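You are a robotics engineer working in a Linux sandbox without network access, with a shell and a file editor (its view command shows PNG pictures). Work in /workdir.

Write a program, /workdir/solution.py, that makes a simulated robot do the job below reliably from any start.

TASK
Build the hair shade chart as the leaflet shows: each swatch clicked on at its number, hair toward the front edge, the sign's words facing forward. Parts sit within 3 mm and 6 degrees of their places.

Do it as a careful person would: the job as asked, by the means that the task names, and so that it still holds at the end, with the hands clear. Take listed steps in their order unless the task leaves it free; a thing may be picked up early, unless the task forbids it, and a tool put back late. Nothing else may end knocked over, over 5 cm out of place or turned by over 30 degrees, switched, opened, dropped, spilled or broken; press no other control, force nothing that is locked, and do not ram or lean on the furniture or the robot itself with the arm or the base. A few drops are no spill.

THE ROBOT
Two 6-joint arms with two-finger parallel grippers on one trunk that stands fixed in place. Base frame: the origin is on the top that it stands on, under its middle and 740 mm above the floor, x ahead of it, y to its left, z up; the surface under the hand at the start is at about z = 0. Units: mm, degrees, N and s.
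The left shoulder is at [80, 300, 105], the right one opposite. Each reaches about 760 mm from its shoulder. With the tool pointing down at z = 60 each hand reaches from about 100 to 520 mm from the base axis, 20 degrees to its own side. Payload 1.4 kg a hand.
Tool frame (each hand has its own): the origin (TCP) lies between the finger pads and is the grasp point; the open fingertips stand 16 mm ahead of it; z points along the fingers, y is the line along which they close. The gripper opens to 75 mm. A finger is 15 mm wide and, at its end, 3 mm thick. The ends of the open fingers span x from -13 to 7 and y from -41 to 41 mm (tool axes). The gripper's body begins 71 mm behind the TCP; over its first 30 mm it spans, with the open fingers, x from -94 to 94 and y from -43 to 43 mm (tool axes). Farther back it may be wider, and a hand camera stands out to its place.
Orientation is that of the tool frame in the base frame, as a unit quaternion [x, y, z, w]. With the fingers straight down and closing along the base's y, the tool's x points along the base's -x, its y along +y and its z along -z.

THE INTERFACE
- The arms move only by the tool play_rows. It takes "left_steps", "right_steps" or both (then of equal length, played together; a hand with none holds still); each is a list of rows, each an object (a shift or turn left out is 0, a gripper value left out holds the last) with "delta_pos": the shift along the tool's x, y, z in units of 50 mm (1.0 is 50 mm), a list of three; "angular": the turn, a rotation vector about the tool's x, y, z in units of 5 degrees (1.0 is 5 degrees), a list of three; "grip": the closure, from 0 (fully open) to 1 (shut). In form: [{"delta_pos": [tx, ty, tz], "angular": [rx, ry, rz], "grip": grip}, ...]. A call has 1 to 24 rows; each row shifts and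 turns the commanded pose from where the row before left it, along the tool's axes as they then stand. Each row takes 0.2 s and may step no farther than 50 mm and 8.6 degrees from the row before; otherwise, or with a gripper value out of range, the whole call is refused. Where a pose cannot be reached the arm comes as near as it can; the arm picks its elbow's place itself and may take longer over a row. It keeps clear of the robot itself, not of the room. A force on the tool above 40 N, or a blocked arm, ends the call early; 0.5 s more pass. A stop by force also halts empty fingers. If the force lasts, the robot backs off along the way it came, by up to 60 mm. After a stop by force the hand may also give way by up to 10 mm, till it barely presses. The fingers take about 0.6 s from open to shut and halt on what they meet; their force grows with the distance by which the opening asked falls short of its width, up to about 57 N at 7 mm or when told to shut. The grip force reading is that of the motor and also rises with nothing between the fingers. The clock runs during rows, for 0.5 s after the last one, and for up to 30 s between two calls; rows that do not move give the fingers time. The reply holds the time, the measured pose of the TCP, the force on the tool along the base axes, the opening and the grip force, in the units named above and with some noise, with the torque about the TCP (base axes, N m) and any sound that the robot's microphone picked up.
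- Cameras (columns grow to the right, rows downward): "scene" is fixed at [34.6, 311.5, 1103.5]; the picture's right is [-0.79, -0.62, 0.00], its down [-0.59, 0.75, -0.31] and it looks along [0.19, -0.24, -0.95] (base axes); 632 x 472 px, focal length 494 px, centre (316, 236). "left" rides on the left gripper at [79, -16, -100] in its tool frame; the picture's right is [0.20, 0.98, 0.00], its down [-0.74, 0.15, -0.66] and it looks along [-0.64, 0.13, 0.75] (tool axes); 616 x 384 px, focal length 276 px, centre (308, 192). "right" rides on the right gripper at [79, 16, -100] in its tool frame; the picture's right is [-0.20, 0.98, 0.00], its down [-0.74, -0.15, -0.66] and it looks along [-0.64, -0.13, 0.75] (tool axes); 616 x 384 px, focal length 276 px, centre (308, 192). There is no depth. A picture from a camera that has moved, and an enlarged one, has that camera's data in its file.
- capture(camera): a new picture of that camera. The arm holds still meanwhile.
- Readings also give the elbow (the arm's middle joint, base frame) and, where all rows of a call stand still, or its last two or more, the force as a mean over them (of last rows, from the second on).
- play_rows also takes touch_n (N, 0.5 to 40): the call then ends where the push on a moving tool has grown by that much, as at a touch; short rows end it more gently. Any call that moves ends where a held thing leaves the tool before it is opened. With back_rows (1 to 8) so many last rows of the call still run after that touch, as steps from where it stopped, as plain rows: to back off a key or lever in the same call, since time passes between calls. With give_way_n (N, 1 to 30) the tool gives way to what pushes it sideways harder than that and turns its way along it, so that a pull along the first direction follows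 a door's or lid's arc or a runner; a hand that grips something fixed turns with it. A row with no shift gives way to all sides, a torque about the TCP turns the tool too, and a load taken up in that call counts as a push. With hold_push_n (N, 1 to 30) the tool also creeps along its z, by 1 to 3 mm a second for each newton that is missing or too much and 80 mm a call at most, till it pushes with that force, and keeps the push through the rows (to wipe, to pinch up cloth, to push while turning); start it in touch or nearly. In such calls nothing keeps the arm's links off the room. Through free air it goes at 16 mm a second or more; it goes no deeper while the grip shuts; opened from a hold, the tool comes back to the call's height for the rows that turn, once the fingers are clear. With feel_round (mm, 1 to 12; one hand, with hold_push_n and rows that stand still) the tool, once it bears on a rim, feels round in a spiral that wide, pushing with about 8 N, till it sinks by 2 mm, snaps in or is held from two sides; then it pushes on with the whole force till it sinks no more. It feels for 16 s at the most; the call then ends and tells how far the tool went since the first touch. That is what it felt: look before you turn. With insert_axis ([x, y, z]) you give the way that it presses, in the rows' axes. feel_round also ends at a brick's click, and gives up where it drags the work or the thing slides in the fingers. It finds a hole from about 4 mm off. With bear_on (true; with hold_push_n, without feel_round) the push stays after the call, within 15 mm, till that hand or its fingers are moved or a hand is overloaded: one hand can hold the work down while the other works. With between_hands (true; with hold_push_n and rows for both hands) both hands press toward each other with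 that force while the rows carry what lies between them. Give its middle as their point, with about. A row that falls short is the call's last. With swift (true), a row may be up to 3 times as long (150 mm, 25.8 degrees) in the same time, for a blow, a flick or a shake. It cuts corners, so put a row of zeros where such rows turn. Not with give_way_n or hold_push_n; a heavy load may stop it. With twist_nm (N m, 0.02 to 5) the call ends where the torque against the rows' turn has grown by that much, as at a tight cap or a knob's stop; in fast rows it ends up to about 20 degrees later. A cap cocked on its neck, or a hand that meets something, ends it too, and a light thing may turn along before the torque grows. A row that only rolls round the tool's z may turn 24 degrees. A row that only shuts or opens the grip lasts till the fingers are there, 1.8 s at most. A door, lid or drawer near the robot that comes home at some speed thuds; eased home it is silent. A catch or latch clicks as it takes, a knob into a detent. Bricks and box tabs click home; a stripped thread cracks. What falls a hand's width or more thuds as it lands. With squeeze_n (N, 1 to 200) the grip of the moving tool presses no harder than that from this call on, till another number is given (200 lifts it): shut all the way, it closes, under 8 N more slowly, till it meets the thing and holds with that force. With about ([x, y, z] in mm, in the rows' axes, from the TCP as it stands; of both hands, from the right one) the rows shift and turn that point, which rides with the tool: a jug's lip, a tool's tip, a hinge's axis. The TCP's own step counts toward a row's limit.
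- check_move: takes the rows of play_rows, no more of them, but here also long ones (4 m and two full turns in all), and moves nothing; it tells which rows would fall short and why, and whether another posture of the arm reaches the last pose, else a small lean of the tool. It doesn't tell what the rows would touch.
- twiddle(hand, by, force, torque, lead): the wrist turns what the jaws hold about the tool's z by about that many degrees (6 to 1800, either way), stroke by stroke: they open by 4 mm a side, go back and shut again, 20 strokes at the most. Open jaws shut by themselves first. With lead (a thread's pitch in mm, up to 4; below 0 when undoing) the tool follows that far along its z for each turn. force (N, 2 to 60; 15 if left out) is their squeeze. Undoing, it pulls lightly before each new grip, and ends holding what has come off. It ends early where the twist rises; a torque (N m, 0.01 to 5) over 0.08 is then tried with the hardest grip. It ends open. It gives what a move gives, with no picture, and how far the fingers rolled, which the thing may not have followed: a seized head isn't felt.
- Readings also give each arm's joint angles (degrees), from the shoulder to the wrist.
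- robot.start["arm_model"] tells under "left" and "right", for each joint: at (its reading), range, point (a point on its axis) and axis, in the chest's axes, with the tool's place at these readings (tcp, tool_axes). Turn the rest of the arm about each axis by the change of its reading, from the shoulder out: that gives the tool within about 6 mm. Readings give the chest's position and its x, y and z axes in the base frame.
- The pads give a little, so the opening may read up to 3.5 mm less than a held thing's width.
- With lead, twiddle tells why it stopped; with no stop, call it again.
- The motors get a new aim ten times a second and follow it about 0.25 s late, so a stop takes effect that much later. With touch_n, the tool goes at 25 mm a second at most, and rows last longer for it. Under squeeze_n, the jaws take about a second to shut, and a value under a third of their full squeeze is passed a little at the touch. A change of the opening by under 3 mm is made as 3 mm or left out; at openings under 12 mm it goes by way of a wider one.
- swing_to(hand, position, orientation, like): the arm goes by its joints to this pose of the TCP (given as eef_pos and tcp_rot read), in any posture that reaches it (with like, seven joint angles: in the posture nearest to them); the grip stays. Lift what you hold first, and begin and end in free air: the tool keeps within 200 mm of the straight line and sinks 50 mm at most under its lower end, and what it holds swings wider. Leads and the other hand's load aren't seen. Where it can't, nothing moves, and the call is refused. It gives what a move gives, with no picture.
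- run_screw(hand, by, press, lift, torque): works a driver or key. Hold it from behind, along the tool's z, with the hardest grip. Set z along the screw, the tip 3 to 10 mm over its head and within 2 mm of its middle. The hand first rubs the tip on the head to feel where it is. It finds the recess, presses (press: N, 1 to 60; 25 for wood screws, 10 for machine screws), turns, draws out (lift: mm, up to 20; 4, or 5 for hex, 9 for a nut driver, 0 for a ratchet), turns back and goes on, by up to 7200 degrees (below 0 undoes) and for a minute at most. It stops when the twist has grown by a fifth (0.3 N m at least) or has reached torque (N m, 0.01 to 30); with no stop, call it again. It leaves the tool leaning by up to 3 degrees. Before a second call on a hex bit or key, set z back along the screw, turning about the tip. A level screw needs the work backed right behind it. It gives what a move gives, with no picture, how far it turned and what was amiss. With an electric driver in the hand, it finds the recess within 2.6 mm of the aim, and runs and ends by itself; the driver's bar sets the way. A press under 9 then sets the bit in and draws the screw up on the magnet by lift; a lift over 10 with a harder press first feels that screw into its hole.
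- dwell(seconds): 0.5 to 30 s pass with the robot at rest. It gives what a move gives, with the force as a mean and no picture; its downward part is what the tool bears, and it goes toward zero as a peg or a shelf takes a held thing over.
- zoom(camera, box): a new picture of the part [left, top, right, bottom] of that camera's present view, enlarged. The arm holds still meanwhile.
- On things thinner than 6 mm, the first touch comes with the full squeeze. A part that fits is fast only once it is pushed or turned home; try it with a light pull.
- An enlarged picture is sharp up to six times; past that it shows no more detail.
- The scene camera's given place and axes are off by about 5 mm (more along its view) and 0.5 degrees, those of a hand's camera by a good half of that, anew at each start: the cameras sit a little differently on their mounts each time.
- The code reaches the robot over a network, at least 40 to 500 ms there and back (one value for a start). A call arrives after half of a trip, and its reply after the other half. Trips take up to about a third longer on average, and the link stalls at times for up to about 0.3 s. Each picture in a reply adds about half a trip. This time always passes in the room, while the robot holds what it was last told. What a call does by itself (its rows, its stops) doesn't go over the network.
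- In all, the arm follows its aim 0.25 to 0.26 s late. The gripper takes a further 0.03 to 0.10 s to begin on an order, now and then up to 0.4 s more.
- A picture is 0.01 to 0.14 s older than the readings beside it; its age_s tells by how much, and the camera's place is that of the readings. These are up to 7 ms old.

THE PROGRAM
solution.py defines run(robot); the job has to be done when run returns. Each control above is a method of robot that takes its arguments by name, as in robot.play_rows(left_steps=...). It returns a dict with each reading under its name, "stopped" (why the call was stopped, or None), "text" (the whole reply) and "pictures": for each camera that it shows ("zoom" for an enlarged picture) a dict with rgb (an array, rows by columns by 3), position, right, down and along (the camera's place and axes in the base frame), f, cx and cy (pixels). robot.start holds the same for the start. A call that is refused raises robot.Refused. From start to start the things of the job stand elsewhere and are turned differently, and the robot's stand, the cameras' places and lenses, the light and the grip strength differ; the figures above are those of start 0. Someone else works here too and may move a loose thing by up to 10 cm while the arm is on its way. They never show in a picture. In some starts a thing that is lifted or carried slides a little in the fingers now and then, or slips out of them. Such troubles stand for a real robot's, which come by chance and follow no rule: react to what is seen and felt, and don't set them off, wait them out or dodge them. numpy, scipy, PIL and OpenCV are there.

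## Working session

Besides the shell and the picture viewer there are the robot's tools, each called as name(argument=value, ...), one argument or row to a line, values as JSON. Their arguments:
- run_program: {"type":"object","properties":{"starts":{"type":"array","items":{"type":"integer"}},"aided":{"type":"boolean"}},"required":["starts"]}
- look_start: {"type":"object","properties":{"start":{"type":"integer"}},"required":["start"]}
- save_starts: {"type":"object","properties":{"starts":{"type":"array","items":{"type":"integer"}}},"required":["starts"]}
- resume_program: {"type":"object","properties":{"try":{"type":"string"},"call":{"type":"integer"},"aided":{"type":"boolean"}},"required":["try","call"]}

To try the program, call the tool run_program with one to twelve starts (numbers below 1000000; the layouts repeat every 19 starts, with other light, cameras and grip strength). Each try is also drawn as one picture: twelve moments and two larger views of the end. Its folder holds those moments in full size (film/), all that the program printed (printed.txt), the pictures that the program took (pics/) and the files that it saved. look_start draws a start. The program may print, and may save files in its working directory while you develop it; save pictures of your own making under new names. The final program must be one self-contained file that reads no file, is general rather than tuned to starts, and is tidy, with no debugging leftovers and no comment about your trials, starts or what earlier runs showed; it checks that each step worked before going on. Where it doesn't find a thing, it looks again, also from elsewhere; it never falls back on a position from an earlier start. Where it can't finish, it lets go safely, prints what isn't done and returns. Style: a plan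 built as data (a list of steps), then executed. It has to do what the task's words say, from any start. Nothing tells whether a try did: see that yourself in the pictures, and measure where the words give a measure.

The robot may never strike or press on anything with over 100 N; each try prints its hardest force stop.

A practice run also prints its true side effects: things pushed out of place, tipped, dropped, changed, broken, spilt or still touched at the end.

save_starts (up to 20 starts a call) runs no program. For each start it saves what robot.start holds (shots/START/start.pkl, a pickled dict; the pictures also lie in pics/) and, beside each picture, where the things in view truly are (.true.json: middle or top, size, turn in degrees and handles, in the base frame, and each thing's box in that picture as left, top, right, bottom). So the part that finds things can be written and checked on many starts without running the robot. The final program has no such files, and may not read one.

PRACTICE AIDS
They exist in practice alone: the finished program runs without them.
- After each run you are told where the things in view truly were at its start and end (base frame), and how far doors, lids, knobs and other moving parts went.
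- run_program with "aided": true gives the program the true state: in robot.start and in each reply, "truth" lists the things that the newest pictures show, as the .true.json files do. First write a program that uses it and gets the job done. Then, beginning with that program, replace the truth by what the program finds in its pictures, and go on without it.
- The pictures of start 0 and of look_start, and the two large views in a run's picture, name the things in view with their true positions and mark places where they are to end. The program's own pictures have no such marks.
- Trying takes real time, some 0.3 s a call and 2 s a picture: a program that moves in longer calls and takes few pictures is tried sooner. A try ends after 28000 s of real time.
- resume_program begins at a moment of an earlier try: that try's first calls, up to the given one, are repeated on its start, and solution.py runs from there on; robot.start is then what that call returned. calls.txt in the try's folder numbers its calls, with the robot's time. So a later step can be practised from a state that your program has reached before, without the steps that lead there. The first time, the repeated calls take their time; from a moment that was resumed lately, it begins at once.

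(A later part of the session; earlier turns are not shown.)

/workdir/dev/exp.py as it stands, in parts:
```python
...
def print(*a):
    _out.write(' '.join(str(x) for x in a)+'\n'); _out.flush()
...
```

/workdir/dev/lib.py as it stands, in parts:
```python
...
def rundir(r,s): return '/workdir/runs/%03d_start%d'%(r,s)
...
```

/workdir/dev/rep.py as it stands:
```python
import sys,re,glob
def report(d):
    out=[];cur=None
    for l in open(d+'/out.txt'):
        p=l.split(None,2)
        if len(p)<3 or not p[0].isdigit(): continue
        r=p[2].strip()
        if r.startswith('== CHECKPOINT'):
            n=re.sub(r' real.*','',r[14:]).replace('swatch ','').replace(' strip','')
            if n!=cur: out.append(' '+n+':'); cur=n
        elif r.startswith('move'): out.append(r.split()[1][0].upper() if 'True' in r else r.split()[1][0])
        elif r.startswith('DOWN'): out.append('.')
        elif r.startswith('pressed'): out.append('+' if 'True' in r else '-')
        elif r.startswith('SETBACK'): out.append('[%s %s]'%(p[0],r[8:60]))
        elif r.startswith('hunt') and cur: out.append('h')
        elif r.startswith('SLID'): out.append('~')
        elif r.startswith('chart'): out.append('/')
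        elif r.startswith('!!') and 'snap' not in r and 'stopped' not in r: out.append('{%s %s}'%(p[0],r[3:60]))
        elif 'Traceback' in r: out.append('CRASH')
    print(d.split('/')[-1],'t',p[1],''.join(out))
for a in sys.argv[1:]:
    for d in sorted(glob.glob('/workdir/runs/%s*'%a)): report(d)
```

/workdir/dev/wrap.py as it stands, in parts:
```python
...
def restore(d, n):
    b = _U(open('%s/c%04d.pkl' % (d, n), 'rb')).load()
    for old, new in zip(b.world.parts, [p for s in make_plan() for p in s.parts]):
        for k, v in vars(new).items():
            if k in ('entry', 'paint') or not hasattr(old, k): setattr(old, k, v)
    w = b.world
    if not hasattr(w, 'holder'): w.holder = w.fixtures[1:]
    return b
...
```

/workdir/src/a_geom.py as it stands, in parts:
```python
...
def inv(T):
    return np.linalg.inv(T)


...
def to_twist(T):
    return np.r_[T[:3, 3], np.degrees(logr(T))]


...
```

```bash
cd /workdir; python dev/rep.py 042; grep -n "SETBACK\|SLID\|ROUTE\|DISMISS" runs/042_*/out.txt | cut -c1-170; grep -n "8\.3" runs/042_start308463/out.txt | cut -c1-150 | sed -n 1,30p; ls runs/042_start308463/*.jpg | tr '\n' ' ' | sed 's#runs/042_start308463/##g' | cut -c900-1700
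```

```text
042_start308463 t 1788  natural:L. warm:L. fashion:L./ 1.0:rL.+ 4.0:R.+ 7.0:R.+ 10.0:R..+/ 5.6:R.+ 6.4:rR.+ 8.3:R[261 stopped in row 7 (right hand): the held thing left t]/h[280 no hand can take it]/[298 no hand can take it]/[316 no hand can take it]/[334 no hand can take it]/ 9.5:R.+ V2:rR.+ B1:R.+ T3:R.+ S1:R..+/ left post:rhrL. right post:r[522 stopped in row 4 (right hand): the held thing left t]/hrrrrrRrR./ sign:R../ 8.3:[665 no hand can take it]/[683 no hand can take it]/[701 no hand can take it]/[719 no hand can take it]/[737 no hand can take it]/ end:
042_start643564 t 1666  natural:L. warm:L. fashion:L[77 stopped in row 8 (left hand): the held thing left th]/hL./ 1.0:rL.+ 4.0:R.+ 7.0:R.+ 10.0:R.+/ 5.6:R.+ 6.4:rR.+ 8.3:R....+ 9.5:R.+/ V2:rR.+ B1:R.+ T3:R.+ S1:R./ left post:r[418 stopped in row 5 (right hand): the held thing left t]/hrL. right post:R./ sign:R...............[576 it does not go in]/hr../ end:
042_start653298 t 1088  natural:L. warm:L. fashion:L./ 1.0:rL.+ 4.0:R.+ 7.0:R.+ 10.0:R./ 5.6:R.+ 6.4:rR.+ 8.3:R.+ 9.5:R..+/ V2:rR..+ B1:R.+ T3:L.+ S1:R.+/ left post:rL. right post:rrR./ sign:R../ end:
042_start770077 t 1186  natural:L[44 it is not where it seemed to be]/hL. warm:L. fashion:L./ 1.0:rrL.+ 4.0:rL.+ 7.0:R.+ 10.0:R.+/ 5.6:rL....+ 6.4:R.+ 8.3:R.+ 9.5:R.+/ V2:rL.+ B1:R.+ T3:R.+ S1:R./ left post:L. right post:rrrrR./ sign:R../ end:
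042_start792159 t 1807  natural:L........[93 it does not go in]/L[121 it is not where it seemed to be]/hL. warm:L. fashion:L./ 1.0:rL.+ 4.0:R..+ 7.0:R..+ 10.0:R.+/ 5.6:R....+ 6.4:R.+ 8.3:R.+ 9.5:R.+/ V2:rR.+ B1:rR.+ T3:L.+ S1:R.+/ left post:rL. right post:R./ sign:R[586 stopped in row 7 (right hand): the held thing left t]/hR...............[679 it does not go in]/hr../ end:
042_start990099 t 1335  natural:L. warm:L[66 stopped in row 7 (left hand): the held thing left th]/hhL. fashion:L./ 1.0:rL.+ 4.0:rR.+ 7.0:R.+ 10.0:L..+/ natural:L/ 5.6:L.+ 6.4:rR.+ 8.3:R.+ 9.5:R.+/ V2:rL.+ B1:R.+ T3:R.+ S1:R.+/ left post:rL. right post:R./ sign:R[531 stopped in row 13 (right hand): the held thing left ]/hl../ end:
runs/042_start308463/out.txt:34:25 74   DISMISS swatch 4.0 [ 394.39 -238.47 5.9 ]
runs/042_start308463/out.txt:331:261 588 SETBACK stopped in row 7 (right hand): the held thing left the tool; the commanded pose is now the measured one
runs/042_start308463/out.txt:354:280 622 SETBACK no hand can take it
runs/042_start308463/out.txt:377:298 664 SETBACK no hand can take it
runs/042_start308463/out.txt:400:316 704 SETBACK no hand can take it
runs/042_start308463/out.txt:423:334 746 SETBACK no hand can take it
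runs/042_start308463/out.txt:644:522 1204 SETBACK stopped in row 4 (right hand): the held thing left the tool; the commanded pose is now the measured one
runs/042_start308463/out.txt:799:665 1583 SETBACK no hand can take it
runs/042_start308463/out.txt:822:683 1626 SETBACK no hand can take it
runs/042_start308463/out.txt:845:701 1667 SETBACK no hand can take it
runs/042_start308463/out.txt:868:719 1707 SETBACK no hand can take it
runs/042_start308463/out.txt:891:737 1747 SETBACK no hand can take it
runs/042_start643564/out.txt:121:77 207 SETBACK stopped in row 8 (left hand): the held thing left the tool; the commanded pose is now the measured one
runs/042_start643564/out.txt:539:418 976 SETBACK stopped in row 5 (right hand): the held thing left the tool; the commanded pose is now the measured one
runs/042_start643564/out.txt:699:576 1469 SETBACK it does not go in
runs/042_start770077/out.txt:80:44 109   DISMISS natural strip [221.64 380.82 6. ]
runs/042_start770077/out.txt:81:44 109 SETBACK it is not where it seemed to be
runs/042_start792159/out.txt:53:27 76   DISMISS right post [ 207.13 -407.34 -0. ]
runs/042_start792159/out.txt:143:93 235 SETBACK it does not go in
runs/042_start792159/out.txt:171:121 284   DISMISS natural strip [215.24 380.63 6.06]
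runs/042_start792159/out.txt:172:121 284 SETBACK it is not where it seemed to be
runs/042_start792159/out.txt:744:586 1281 SETBACK stopped in row 7 (right hand): the held thing left the tool; the commanded pose is now the measured one
runs/042_start792159/out.txt:823:679 1607 SETBACK it does not go in
runs/042_start990099/out.txt:99:66 161 SETBACK stopped in row 7 (left hand): the held thing left the tool; the commanded pose is now the measured one
runs/042_start990099/out.txt:190:145 317    ROUTE swatch 1.0 6 [ 897.54 882.52 867.51 847.51 822.51 787.49 0. 1654.86 1603.79 1559.13 1604. 1553.93 1492.96] [ 252.01 -246
runs/042_start990099/out.txt:648:531 1149 SETBACK stopped in row 13 (right hand): the held thing left the tool; the commanded pose is now the measured one
15:16 16   hunt swatch 8.3 [ 308.35 -185.84 5.9 ] 0 0 [0.77 0.89 0.66 0.49]
28:23 70   review swatch 8.3 [-0.1 -0.13 0. -0. -0. -0.12] [0.69 0.8 0.58 0.89] [ 308.35 -185.84 5.9 ]
39:25 74   review swatch 8.3 [-0.2 -0.17 0. -0. 0. 0.04] [0.64 0.76 0.54 0.91] [ 308.35 -185.84 5.9 ]
63:43 102   look left False [ 8.35 10.93 6.32 2.04 0.66 -0.85] sigma [19.31 17.76 15.5 2.94 2.79 2.94] 0.74 1780
145:111 240   confirm swatch 8.3 [-0. 0. 0. -0. -0. -0.01] [0.79 0.88 0.66]
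266:210 458   confirm swatch 8.3 [ 0.02 0.03 0. -0. -0. -0.01] [0.79 0.89 0.66]
324:255 576 == CHECKPOINT swatch 8.3 real 807 cpu 89 rss 554
327:257 579   lying swatch 8.3 [ 0.16 0.13 0.11 -0.16 -0.78 -1.65] [0.71 0.85 0.56]
352:278 605   hunt swatch 8.3 [337.11 -92.97 -0. ] -5 0 [0.8 0.77 0.65 0.39]
353:280 622 == CHECKPOINT swatch 8.3 real 868 cpu 95 rss 554
367:296 647   confirm swatch 8.3 [ 0. 0.03 0. 0. -0. -0.09] [0.8 0.77 0.64]
376:298 664 == CHECKPOINT swatch 8.3 real 926 cpu 112 rss 554
390:314 687   confirm swatch 8.3 [ 0.02 0.02 0. 0. -0. -0.12] [0.8 0.76 0.64]
399:316 704 == CHECKPOINT swatch 8.3 real 982 cpu 128 rss 554
413:332 729   confirm swatch 8.3 [ 0.01 0.02 0. 0. -0. -0.11] [0.8 0.76 0.64]
422:334 746 == CHECKPOINT swatch 8.3 real 1040 cpu 145 rss 554
436:350 769   confirm swatch 8.3 [ 0.02 0.01 0. 0. -0. -0.12] [0.8 0.77 0.65]
593:472 1048   confirm swatch 8.3 [-0.03 -0.01 0. 0. -0. -0.03] [0.8 0.76 0.65]
663:539 1221   confirm swatch 8.3 [-0.02 -0.01 0. 0. -0. 0.01] [0.8 0.77 0.65]
756:625 1472   confirm swatch 8.3 [-0. 0.01 0. 0. -0. -0.04] [0.8 0.76 0.65]
797:663 1566   confirm swatch 8.3 [-0.02 0.01 0. 0. -0. -0.02] [0.8 0.77 0.65]
798:665 1583 == CHECKPOINT swatch 8.3 real 2212 cpu 304 rss 554
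820:681 1609   confirm swatch 8.3 [-0.01 0. 0. 0. -0. -0.03] [0.8 0.76 0.65]
821:683 1626 == CHECKPOINT swatch 8.3 real 2267 cpu 321 rss 554
843:699 1650   confirm swatch 8.3 [-0.01 -0. 0. 0. -0. -0.08] [0.8 0.76 0.65]
844:701 1667 == CHECKPOINT swatch 8.3 real 2318 cpu 337 rss 554
866:717 1690   confirm swatch 8.3 [-0.02 -0. 0. 0. -0. 0.01] [0.8 0.77 0.65]
867:719 1707 == CHECKPOINT swatch 8.3 real 2369 cpu 353 rss 554
889:735 1730   confirm swatch 8.3 [-0. 0.01 0. 0. -0. -0.05] [0.8 0.76 0.65]
890:737 1747 == CHECKPOINT swatch 8.3 real 2419 cpu 368 rss 554
survey.jpg s0350_survey.jpg s0355_lying.jpg s0361_held.jpg s0363_held.jpg s0367_lying.jpg s0372_lying.jpg s0378_held.jpg s0383_lying.jpg s0389_held.jpg s0391_held.jpg s0398_lying.jpg s0402_lying.jpg s0408_held.jpg s0410_held.jpg s0416_lying.jpg s0420_lying.jpg s0425_held.jpg s0427_held.jpg s0433_lying.jpg s0437_lying.jpg s0442_held.jpg s0444_held.jpg s0450_held.jpg s0455_lying.jpg s0472_survey.jpg s0477_lying.jpg s0483_held.jpg s0489_lying.jpg s0495_held.jpg s0502_lying.jpg s0508_held.jpg s0510_held.jpg s0515_lying.jpg s0518_lying.jpg s0539_survey.jpg s0544_lying.jpg s0550_held.jpg s0556_lying.jpg s0558_lying.jpg s0560_lying.jpg s0565_held.jpg s0570_lying.jpg s0576_held.jpg s0581_lying.jpg s0584_lying.jpg s0590_held.jpg s0595_lying.jpg s0602_held.jpg s0604_held.jpg s0610_lying.jpg s0625_sur
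```

```bash
cd /workdir && cat > dev/t42.py <<'E'
exec(open('/workdir/dev/lib.py').read())
d=rundir(42,308463)
b=restore(d,280); b=b[0] if isinstance(b,tuple) else b
w=b.world; s=[p for p in w.parts if p.name=='swatch 8.3'][0]
print(to_twist(inv(w.base.T)@s.T), to_twist(inv(w.trays[1].T)@s.T))
im=cv2.imread(d+'/s0278_survey.jpg'); print(im.shape)
H,W=im.shape[:2]; cv2.imwrite('/workdir/v/a.jpg',im[int(H*.2):int(H*.75),int(W*.25):int(W*.8)])
E
python dev/t42.py; sed -n 1,50p src/e_find.py
```

```text
[  18.47 -158.52   -0.      0.     -0.     -1.77] [ 13.1  147.78  -0.     0.    -0.    -5.58]
(1416, 1428, 3)


# ---------------------------------------------------------------- finding things

TABLE = np.array([[70, -600], [660, 680]])


class Relief:
    """The height of the table and of some (shape, pose) pairs on it, in cells of a millimetre."""

    ORIGIN, SIZE = np.array([-100, -700]), np.array([900, 1450])

    def __init__(self, parts):
        heights = np.zeros(self.SIZE, np.float32)
        for shape, T in parts:
            for box in shape.boxes:
                corners = app(T, grid(*box))
                cells = corners[:, :2] - self.ORIGIN
                lo = np.clip(cells.min(0), 0, self.SIZE - 1).astype(int)
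                hi = np.clip(cells.max(0) + 2, lo + 1, self.SIZE).astype(int)
                mask = np.zeros(hi - lo, np.uint8)
                cv2.fillConvexPoly(mask, cv2.convexHull(np.rint(cells - lo)[:, ::-1].astype(np.int32)), 1)
                x, y = np.ogrid[lo[0]:hi[0], lo[1]:hi[1]]
                top = np.full(mask.shape, corners[:, 2].max())
                for n in (T[:3, :3] * np.sign(T[2, :3])).T[np.abs(T[2, :3]) > 0.3]:
                    top = np.minimum(top, ((corners @ n).max() - n[:2] @ self.ORIGIN - n[0] * x - n[1] * y) / n[2])
                heights[x, y] = np.maximum(heights[x, y], top * mask)
        self.maps = {0: (10 * heights).astype(np.int16)}

    def under(self, P, margin=0):
        """The greatest height within a margin of each point."""
        if margin not in self.maps:
            self.maps[margin] = cv2.dilate(self.maps[0], cv2.getStructuringElement(cv2.MORPH_ELLIPSE, (2 * margin + 1,) * 2))
        ij = np.clip(P[..., :2] - self.ORIGIN + 0.5, 0, self.SIZE - 1).astype(int)
        return self.maps[margin][ij[..., 0], ij[..., 1]] / 10

    def clearance(self, P, margin):
        return (P[..., 2] - self.under(P, margin)).min(-1)


def rested(thing, T, floor, eye):
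    """The poses in which a level thing, seen from an eye, may be at rest on what lies under it: level, or tipped over an edge."""
    centre = app(T, thing.middle)
    P = app(T, grid(*np.linspace(thing.shape.lo + 1e-3, thing.shape.hi - 1e-3, 9).T))
    P = P[P[:, 2] < P[:, 2].min() + 0.1]
    ground = floor.under(centre[:2] + 0.92 * (P[:, :2] - centre[:2]))
    planes = [(z, 0, 0) for z in (ground.max(), *floor.under(centre[:2] + grid([-5, 5], [-5, 5])))]
    if np.ptp(ground) > 1:
        planes.append(linprog([1, 0, 0], -np.c_[np.ones(len(P)), P[:, :2] - centre[:2]], -ground,
                              bounds=[(None, None)] + [(-0.4, 0.4)] * 2).x)
```

View /workdir/v/a.jpg

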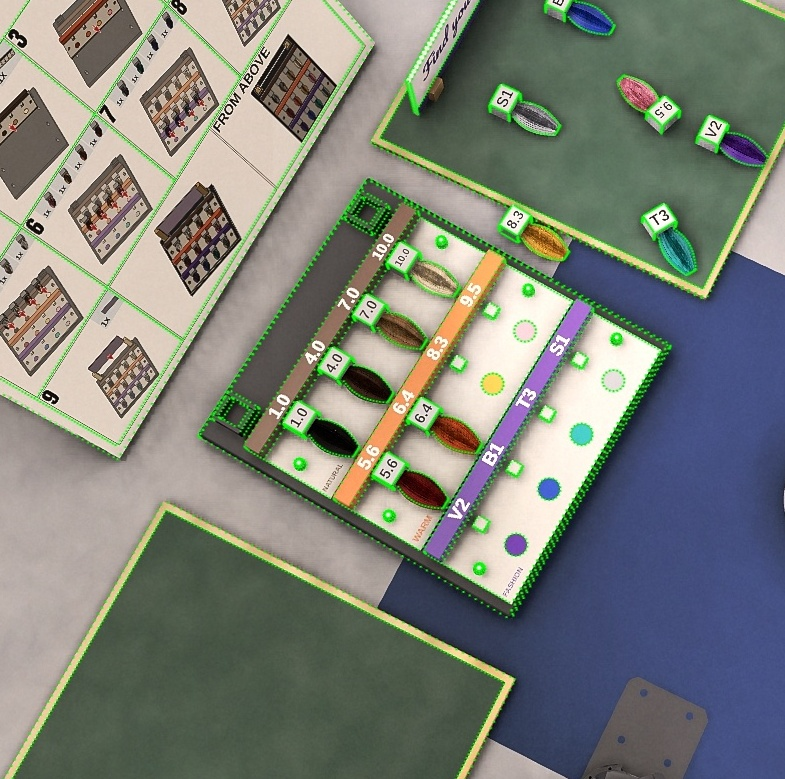

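```bash
cd /workdir && ls && ls runs | tail -20 && cat src/d_parts.py && cat dev/t42.py
```

```text
__pycache__
dev
keep
mk.sh
mont.py
pics
runs
shots
solution.py
src
start0
v
037_start799723
037_start928536
040_start107500
040_start450861
040_start458841
040_start513238
040_start70448
040_start760482
041_start121059
041_start263354
041_start513238
041_start638572
041_start732762
041_start770077
042_start308463
042_start643564
042_start653298
042_start770077
042_start792159
042_start990099


# ---------------------------------------------------------------- the things of the job


def ink(text):
    """Unpacks the darkness (0 to 3) of a print, row by row."""
    return np.frombuffer(zlib.decompress(base64.b64decode(text)), np.uint8).astype(float)


NUMBER_INK = ink(
    "eNrNWO2S4yAMQ+b93/kC/pIN+XE7t712ZrdJXMBYlmwyxo8+APja7yAyJZ7L+sCu55T40SQDcsQz4JnJLaMaxtWwroohHRlvI/A2Ajqf+/hsam9t"
    "ecX7mNvLbeAN6vUOxTbhJXDjsx9CioCyHZ5ArZDM3BPBsbEF4+EIgqNg//ZNjt7fdgdGmQ1rGloDPtX2b7pb+8eia2x45tSNVXfZS91gBSGA+jgi"
    "LygRODu9EppJWRlR0J1LMuoJQ9m5ZzsRLHmwL5AZMAtT2u3FgFytGjKr9JmQi56Oz3V6tW4idfY+wikgviDfw6i/hdZzOBGFg4kURsW2BE5DtAZQ"
    "6tvfya9tmM3gI+QwrGVtZmWw4bP9MSc1yZLn4HB/edw7oxCMoupjeYXgCsD6n4ZxUKuP0AFuoDVsPYyQPoNZFIKcOw2kolHmiGo0FUZKnxu8FK2p"
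    "e40q0if4GqguhEYjPVOo6vycmexc7rhklNInxAJOhqCHqCFrUfKGqpeHHb1HcdlGUlCsm0AYBgGFusHkX+faf2RdLZZ5syVjynmjGhM6HzJUy5JV"
    "BLkVsqgOC5A55exeUEoGG6aQeFEFaoUsa5b4CG9Q0l3zyh+Gi55Jlxp1TelPat9FB0ujJ1uYIojc4oaSyZHtg/pmEAZlRAHnQolCHLNciK5skfFi"
    "MOmjIsXShzJtlb4K1KebCYaGLlCEGnzu4SAio1yLiQRdACom4A6baGCPIr7ElfWspEM5oBGeRQxuz03j0DrDEIpQCU5Yko/ZKIVsj1vR+H3pE0ka"
    "gQ9LsUWkdMGZMzX4xRBfVsFLx9GQtkAldUY3iFwMNpXXGYzea6OvoVkSvaiUbkmx0hNHrGZrY5QUbYrzOzgBtEh9/5BuobU+mk7KGeG21uVLGUXl"
    "R7hKJFR8LGotYXv9cfZ2lWntwFSGtDXOQ5z5PAW9f1R1pREi49DgqkDZo57B/gdQnfLaZI1OjZnU+0xUUhTwzG0Gc5Px47JU8TPmZP9SWkN600Cd"
    "yLBXDaeBT7e0OPBisBxUpdbjVklea86p3wHyBIGfU+oP+4sNdg==").reshape(12, -1)
SIGN_INK = ink(
    "eNq1UwGOwzAIw+b/f74Yk1u6rGt3uqFKSRNsDIGIUwMRl8bV6RUC4PAZdoI5Dc4Dgi8CM3EgHuGvibmKxE6s6zpcuHiDeOAY76Toeifm55XYpCCQ"
    "iof+C/2vYrB4Yu6CBQpXEJkMPIseJVbu9bH0Z8KMVSZ6ndfhDAVi1RZGYFet4FWz9h2K/TozmB6XpuqMCjQWvXz5pNx2YnRz0I4lONpdx1rD9F3Q"
    "kbw9K7K/Ay9gASLObHWuhBKkEVRSmY9+qINynluh1yID/bxOhTYrFrGHZzmtgcou7dHwJNlxvAKPURG+m6L6ASsm4GznDQ79etWpedf1I8OdMfmL"
    "8YvEX6nEPqE3EBsD8A8yfjvqB21vA0w=")

# The leaflet's chart, back row first: the strip's place, its rail's colour and, from the left, each shade's
# number, dot colour and hair colour. Colours are shares of white.
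CHART = {
    "natural": (64, (.60, .47, .43), [
        ("1.0", (.24, .23, .24), (.10, .09, .09)), ("4.0", (.39, .30, .27), (.19, .13, .10)),
        ("7.0", (.88, .73, .51), (.61, .46, .30)), ("10.0", (1.0, .98, .92), (.82, .77, .66))]),
    "warm": (-20, (1.0, .66, .43), [
        ("5.6", (.76, .29, .28), (.37, .08, .07)), ("6.4", (.98, .52, .32), (.70, .30, .16)),
        ("8.3", (1.0, .85, .41), (.70, .49, .19)), ("9.5", (1.0, .78, .85), (.80, .48, .56))]),
    "fashion": (-104, (.58, .43, .80), [
        ("V2", (.48, .31, .79), (.21, .10, .38)), ("B1", (.30, .40, .91), (.16, .24, .58)),
        ("T3", (.31, .78, .80), (.11, .44, .45)), ("S1", (.82, .84, .88), (.42, .43, .46))]),
}
COLUMNS = (78, 26, -26, -78)
INK, PAPER, GOLD = "ink", "paper", "gold"
WHITE, GREEN, WOOD = (.95, .95, .95), (.34, .45, .37), (.80, .70, .52)
SLATE, SOOT, PURPLE = (.40, .40, .41), (.30, .27, .27), (.22, .14, .38)
UP, BELOW, FRONT, BACK = (0, 0, 1), (0, 0, -1), (-1, 0, 0), (1, 0, 0)
BASE_TOP, PLATE, PEG_X, SOCKET_X, SOCKET_Y, SLOT_FOOT = 16, 4.2, 13, 127.8, 100, 16
HOVER, STAND_OFF, EDGE_TO_EDGE = 30, 70, 62
UNSEEN, UNCONFIRMED = -0.3, -0.05
PINS = [(row[0] - 4, y) for row in CHART.values() for y in (-109, 109)]


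def facing(points, normal):
    return np.c_[points, np.tile(normal, (len(points), 1))]


def coat(box, inset=2.5, step=9):
    """Points with their normals on all faces of a box."""
    box, faces = np.reshape(box, (3, 2)), []
    spans = [np.linspace(lo + inset, hi - inset, max(2, round((hi - lo) / step))) for lo, hi in box]
    for a, side in itertools.product(range(3), range(2)):
        faces.append(facing(grid(*spans[:a], [box[a, side]], *spans[a + 1:]), (2 * side - 1) * np.eye(3)[a]))
    return np.vstack(faces)


class Entry:
    """How a part goes into its seat: it is aimed at a start on the base, coming from some way in front of it,
    and is then led along some legs, each a list of poses, a leeway and a height.

    The probes are points of the part. They are aimed within some millimetres in x and y, and must end each leg less than
    its leeway beside their seat and less than its height above it. If not, all is tried again, shifted by the next nudge.
    """

    RING = np.array([(0, 0), (0, 0), (1, 0), (-1, 0), (0, 1), (0, -1), (2, 0), (-2, 0)])

    def __init__(self, start, legs, probes, within, nudge, in_front=0, speed=0.1):
        self.start, self.legs, self.probes, self.within = start, legs, probes, within
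        self.nudges, self.in_front, self.speed = nudge * self.RING, in_front, speed


class Thing:
    """Something on the table, with its pose T once it has been found.

    paint: (colour, points with normals). stances: the ways it can lie, of which the first `usual` are likely.
    proof, proof_seated: the score of a sighting that leaves no doubt, anywhere and in its seat. disproof: one that shows it absent.
    proof_held: the share of matching edges which shows that it has not slid in the fingers.
    evidence: how far its last sighting went beyond the proof. glimpse: its pose and score at the scene camera's last check.
    mirages: where, and from where, it seemed to be but was not. blunders: the moves with it that went wrong.
    rests: the ways it may be set down. pinches: (point, closing axis, width, cost). seat: its place on the base.
    skews: the angles by which the fingers may lean off its faces, which come square as they shut.
    lift: how far it is lifted. rise: how much of that must be straight up. berth: how far it is then drawn away from the leaflet.
    repeats: the shifts after which much of it looks the same. slides: how far it may sink and lean in the fingers.
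    """

    stances = rests = [np.eye(3)]
    pinches, skews, seat, middle, clicks, small = (), [0], None, np.zeros(3), False, False
    swivel, usual, proof, proof_seated, disproof, proof_held = 180, 1, 1.1, 0.95, 1, 0.62
    grip_step, rest_fee, lift, rise, berth, repeats = 7.5, 1, HOVER, HOVER, 0, ()
    slides = [(0, 0.5), (8, 0.5), (18, 0.5)]

    def __init__(self, name):
        self.name, self.blunders, self.mirages, self.effort = name, [], [], 0
        self.clicked = self.stuck = False
        self.glimpse = np.eye(4), np.inf
        self.lose()

    def lose(self):
        self.T, self.evidence, self.clues, self.seated = None, UNSEEN, [], False

    def dismiss(self):
        """Gives up its pose as a false one."""
        note("  DISMISS", self.name, self.T[:3, 3])  #D
        self.mirages += [(app(T, self.middle), view.T[:3, 3]) for view, T in self.clues[:1]]
        self.lose()

    def core(self):
        """Points spread through its main parts."""
        return app(self.T, np.vstack([grid(*np.linspace(*box.T, 7)[1::2].T) for box in self.shape.boxes[:2]]))

    def share_within(self, other):
        """How much of it lies within another thing."""
        return (other.shape.distance(app(inv(other.T), self.core())) < 0).mean()

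    def marks(self, view, T):
        """How well the fine detail agrees with a pose: above 0 for, below 0 against."""
        return 0.0

    def held_score(self, view, seen):
        """How well a sighting of it between the fingers agrees with the view."""
        return seen.score

    def refuge(self, width):
        """Where it is put back, if need be, now that it has been taken at some width."""
        return self.T

    def twins(self):
        """The motions that leave its outer form as it is."""
        return [np.eye(4)]

    def seen_at(self, sighting):
        """Takes a new pose, turned the way that the fine detail in the last few views speaks for."""
        T, self.evidence = sighting.T, sighting.evidence
        clues = [(sighting.view, T)] + self.clues[:3]
        twin = max(self.twins(), key=lambda twin: sum(0.6 ** age * self.marks(v, P @ twin) for age, (v, P) in enumerate(clues)))
        self.T, self.clues = T @ twin, [(v, P @ twin) for v, P in clues]


class Base(Thing):
    swivel, proof = 40, 0.9
    shape = Shape([block(0, 0, 296, 260, 0, 14), block(0, 0, 292, 256, 14, BASE_TOP)]
                  + [wall for s in (-1, 1) for wall in frame_of(SOCKET_X, s * SOCKET_Y, 26.6, 26.6, 3.9, BASE_TOP, 28)],
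                  [(x, y, z, r) for x, y in PINS for z, r in ((29, 2.6), (27.3, 4), (BASE_TOP, 4))],
                  [block(x, y, 6, 6, BASE_TOP, 28.8) for x, y in PINS], bevel=0.2)
    paint = [(SLATE, facing(grid(np.linspace(-141, 141, 8), np.linspace(-123, 123, 8), [BASE_TOP]), UP))]


class Tray(Thing):
    swivel, proof = 15, 0.95
    shape = Shape([block(0, 0, 320, 270, 0, 6)], lines=[(grid([-154, 154], [-129, 129], [6])[[0, 1, 3, 2, 0]], UP)])
    paint = [(colour, facing(np.r_[grid([-x, x], np.linspace(-y, y, 7), [6]), grid(np.linspace(-x, x, 9), [-y, y], [6])], UP))
             for colour, x, y in ((GREEN, 148, 123), (WOOD, 157, 132))]


class Leaflet(Thing):
    """Its frame lies in the leaning sheet, at the middle of the lower edge."""

    swivel, stances, proof = 10, [Ry(-60)], 0.85
    shape = Shape([(0, 302.4, -210.5, 210.5, -1, 0)], soft=[(-4.7, 300, -205, 205, -3, -1)], bevel=0.1,
                  lines=[(grid([x], [-201, 201], [0]), UP) for x in (7.7, 95.3, 183, 270.6)]
                  + [(grid([x, 270], [y], [0]), UP) for x, y in ((8, 201.5), (8, 100.7), (95, 0), (95, -100.7), (8, -201.5))])
    paint = [(SOOT, facing(np.r_[grid([25, 45, 65], [10, 40, -110, -140], [0]), grid([205, 225], [140, 160], [0])], UP)),
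             (SLATE, facing(grid([125, 205], [50, -50, -151], [0]), UP)),
             (WHITE, facing(np.r_[grid([15, 45, 70], [-192, -70, -35, 80, 105]), grid([286], [-30, -80, -130, -190])] @ np.eye(2, 3), UP))]


class Strip(Thing):
    """It circles as it is lowered, so that its holes find the pins."""

    shape = Shape([block(0, 0, 80, 240, 0, PLATE), (24.2, 40, -120, 120, PLATE, 20)]
                  + [block(PEG_X, y, 10, 10, PLATE, 11.2) for y in COLUMNS],
                  [(-4, y, PLATE, 4.5) for y in (-109, 109)] + [(-19, y, PLATE + 0.1, 9) for y in COLUMNS], bevel=0.75)
    pinches = [((32.1, y, 12.5), 0, 15.8, abs(y) / 150) for y in (0, -52, 52)] + [((PEG_X, y, 12.5), 1, 10, 5) for y in (-26, 26)]
    middle, skews, repeats = np.array([14, 0, 6]), [0, -7, 7, -14, 14], [shift(y=y) for y in (-104, -52, 52, 104)]

    def __init__(self, row):
        super().__init__(row + " strip")
        x, rail, shades = CHART[row]
        self.seat = shift(x, 0, BASE_TOP)
        circling = [self.seat @ shift(*2.2 * Rz(60 * k)[0, :2], 9 - 0.7 * k) for k in range(8)]
        way = [shift(z=9) @ self.seat, *circling, shift(z=-6) @ self.seat]
        self.entry = Entry(shift(z=16.5) @ self.seat, [(way, 6, 6)], grid([-4], [-109, 109], [0]), 1, 1.6, speed=0.05)
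        self.paint = ([(rail, facing(grid([29, 36], [-113, -52, 0, 52, 113], [20]), UP)),
                       (WHITE, facing(grid([-34, -10], [-97, -52, 0, 52, 97], [PLATE]), UP))]
                      + [(dot, facing(grid([-23, -15], [y - 4, y + 4], [PLATE]), UP)) for y, (_, dot, _) in zip(COLUMNS, shades)])


class Swatch(Thing):
    clicks, small, proof, proof_seated = True, True, 1.5, 1.35
    stances = [np.eye(3), Rx(90), Rx(-90), Rx(180), Ry(90)]
    rests = [np.eye(3), Ry(90)]
    shape = Shape([block(0, 0, 19, 22, 0, 17)], soft=[(-40, -16, -11, 11, 0, 11), (-16, -9, -8, 8, 0, 11), (-48, -40, -7, 7, 0, 5)],
                  lines=[(grid([-5.2, 5.2], [-5.2, 5.2], [0])[[0, 1, 3, 2, 0]], BELOW)],
                  tube=[(-50, 4.9, 2.6, 3), (-46, 7, 3.7, 3.3), (-40, 9.4, 4.5, 3.9), (-34, 11.1, 5, 4.8), (-28, 11.6, 5.4, 5.5),
                        (-20, 10.8, 5.6, 5.9), (-15, 9.3, 5.1, 6.3), (-10, 6.9, 4.4, 6.8)], step=1.5, bevel=0.7)
    pinches = [((-1, 0, 9.5), 1, 22, 0), ((-4, 0, 9.5), 1, 22, 0.02), ((0, 0, 8.5), 2, 17, 0), ((-28, 0, 6.5), 1, 22, 3)]
    middle = np.array([-12, 0, 8])

    def __init__(self, row, column):
        x, _, shades = CHART[row]
        number, _, hair = shades[column]
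        super().__init__("swatch " + number)
        self.seat = shift(x + PEG_X, COLUMNS[column], BASE_TOP + PLATE)
        self.entry = Entry(shift(z=10.5) @ self.seat, [([shift(z=-7) @ self.seat], 6, 2.5)], np.zeros((1, 3)), 0.8, 1.4, in_front=4)
        self.number = NUMBER_INK[4 * list(CHART).index(row) + column]
        self.paint = [(hair, coat((-44, -15, -7, 7, 2, 9))), (INK, facing(grid([0], [-3, 0, 3], [17]), UP)),
                      (WHITE, coat(self.shape.boxes[0], 2))]

    def marks(self, view, T):
        label, underside = grid(np.linspace(6, -6, 17), np.linspace(9, -9, 25), [17]), grid(*[np.linspace(-7.5, 7.5, 5)] * 2, [0])
        return view.reads(T, label, UP, self.number) + 0.6 * view.reads(T, underside, BELOW, 1.0 * (np.abs(underside).max(1) < 5))


class Post(Thing):
    """Its slot opens toward its own -y. It goes in leaning: one corner dips into the socket and is drawn to its walls."""

    stances, usual, small = [np.eye(3), Ry(90), Ry(20)], 2, True
    proof, proof_seated, disproof, proof_held = 1.5, 0.9, 1.2, 1
    rests = [np.eye(3)] + [Ry(90) @ Rz(turn) for turn in (0, 90, 180, 270)]
    shape = Shape([block(0, 0, 18, 18, 0, 70)], step=1.5, bevel=0.7)
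    paint = [(GOLD, coat(shape.boxes[0]))]
    pinches = [((0, 0, z), axis, 18, (54 - z) / 150) for z in (54, 40, 16) for axis in (0, 1)]
    middle = np.array([0, 0, 35])

    def __init__(self, name, side):
        super().__init__(name)
        socket, facing_in = shift(SOCKET_X, side * SOCKET_Y, BASE_TOP), pose(Rz(90 - 90 * side))
        self.seat = socket @ facing_in
        way = [socket @ shift(-out, side * out, z) @ turned_about((-9, 9 * side, 0), Ry(-lean) @ Rx(-side * lean)) @ facing_in
               for out, z, lean in ((-3, 15, 6), (-3, 8, 6), (5, 6, 6), (5, 3, 5), (3, 1, 1), (0, -5, 0))]
        self.entry = Entry(way[0], [(way[1:], 9, 4)], np.zeros((1, 3)), 1.3, 1.6)

    def twins(self):
        return [turned_about(self.middle, Rx(flip) @ Rz(turn)) for flip in (0, 180) for turn in (0, 90, 180, 270)]

    def marks(self, view, T):
        side = view.contrast(T, grid([0], [-9], np.linspace(22, 64, 8)), (0, -1, 0))
        foot = view.contrast(T, grid([0], [-9], [4, 7, 10]), (0, -1, 0))
        end = np.sort([view.contrast(T, grid([x], [-7, -6, -5], [70]), UP) for x in range(-2, 3)])[-2:].mean()
        return 0.5 * side + 0.5 * end - 0.5 * max(foot, 0)

    def held_score(self, view, seen):
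        """Its long edges look the same however far it has slid, so its outline must also take in the gold and nothing else."""
        gold = view.tint(GOLD)[view.without([(self.shape, seen.T)]).covered > view.covered]
        return 0.65 * seen.edges + 75 * (gold - 0.4).sum() / view.f ** 2


class Sign(Thing):
    """It goes in one end at a time, the right one first, rubbing to and fro on the post till the slot takes it.

    Lying flat, it can only be taken by its edges, and must be passed on to the other hand.
    """

    proof, disproof, grip_step, rest_fee, lift, rise, berth, beside_holder = 1.4, 0.8, 3.75, 5, 50, 17, 80, None
    seat = shift(SOCKET_X, 0, BASE_TOP + SLOT_FOOT)
    shape = Shape([block(0, 0, 4, 192, 0, 62)], lines=[([(-2, -95, 12), (-2, 95, 12)], FRONT)], bevel=0.3)
    paint = [(PURPLE, facing(grid([-2], [-90, -50, -25, 0, 25, 50, 90], [6]), FRONT)),
             (INK, facing(grid([-2], np.linspace(-75, 75, 11), [33]), FRONT)),
             (WHITE, facing(grid([-2], np.linspace(-90, 90, 7), [18, 57]), FRONT)),
             (PAPER, facing(grid([2], np.linspace(-90, 90, 7), [6, 31, 56]), BACK))]
    pinches = ([((0, y, 52), 0, 4, abs(abs(y) - 45) / 60) for y in range(-60, 61, 15)]
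               + [((x, y, 31), 2, EDGE_TO_EDGE, abs(y) / 200) for x in (-5.5, 5.5) for y in range(-50, 51, 25)])
    middle, slides = np.array([0, 0, 31]), Thing.slides + [(z, 2.5) for z in range(-4, 21, 4)]

    def __init__(self, name):
        super().__init__(name)
        corners = grid([0], [-96, 96], [0])

        def at(y, z, roll, x=0, yaw=0):
            return self.seat @ shift(x, y, z) @ turned_about(corners[0], Rz(yaw) @ Rx(roll))

        def zigzag(first, last, count, x=0, yaw=0):
            return [at(*place, (-1) ** k * x, (-1) ** k * yaw) for k, place in enumerate(np.linspace(first, last, count))]

        engage = [*zigzag((10, 42, 8), (-1, 42, 8), 9, x=3), at(-4, 42, 6), *zigzag((-4, 42, 4), (-4, 40, 0), 4, yaw=1.7),
                  *zigzag((-3, 39, 0), (2, 36, 0), 4, yaw=1.1), at(0, 34, 0)]
        lower = [*zigzag((0, 24, 0), (0, 6, 0), 3, yaw=0.6), at(0, -4, 0)]
        self.entry = Entry(at(13, 42, 8), [(engage, 4, 47), (lower, 6.5, 7)], corners, (1.2, 2), np.array([1.5, 2.5]),
                           in_front=20, speed=0.05)

    @property
    def stances(self):
        return [np.eye(3)] + [Ry(lean) for lean in (90, -90, 60, 35, -65, -115, 115) if self.blunders]

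    def refuge(self, width):
        if self.beside_holder is None:
            self.beside_holder = self.T @ shift(-34)
        return self.T if width == EDGE_TO_EDGE else self.beside_holder

    def twins(self):
        return [np.eye(4), turned_about(self.middle, Rx(180))]

    def marks(self, view, T):
        """Where only its blank back shows, it has more likely tipped over than spun round."""
        words = grid([-2], np.linspace(52, 18, 18), np.linspace(88, -88, 89))[:, [0, 2, 1]]
        back = grid([2], np.linspace(-92, 92, 40), np.linspace(4, 58, 12))
        unspun = T[1, 1] * view.faces(T, back, BACK)
        return 2.6 * view.reads(T, words, FRONT, SIGN_INK) + 1.1 * view.is_blank(T, back, BACK) + 0.1 * unspun
exec(open('/workdir/dev/lib.py').read())
d=rundir(42,308463)
b=restore(d,280); b=b[0] if isinstance(b,tuple) else b
w=b.world; s=[p for p in w.parts if p.name=='swatch 8.3'][0]
print(to_twist(inv(w.base.T)@s.T), to_twist(inv(w.trays[1].T)@s.T))
im=cv2.imread(d+'/s0278_survey.jpg'); print(im.shape)
H,W=im.shape[:2]; cv2.imwrite('/workdir/v/a.jpg',im[int(H*.2):int(H*.75),int(W*.25):int(W*.8)])
```

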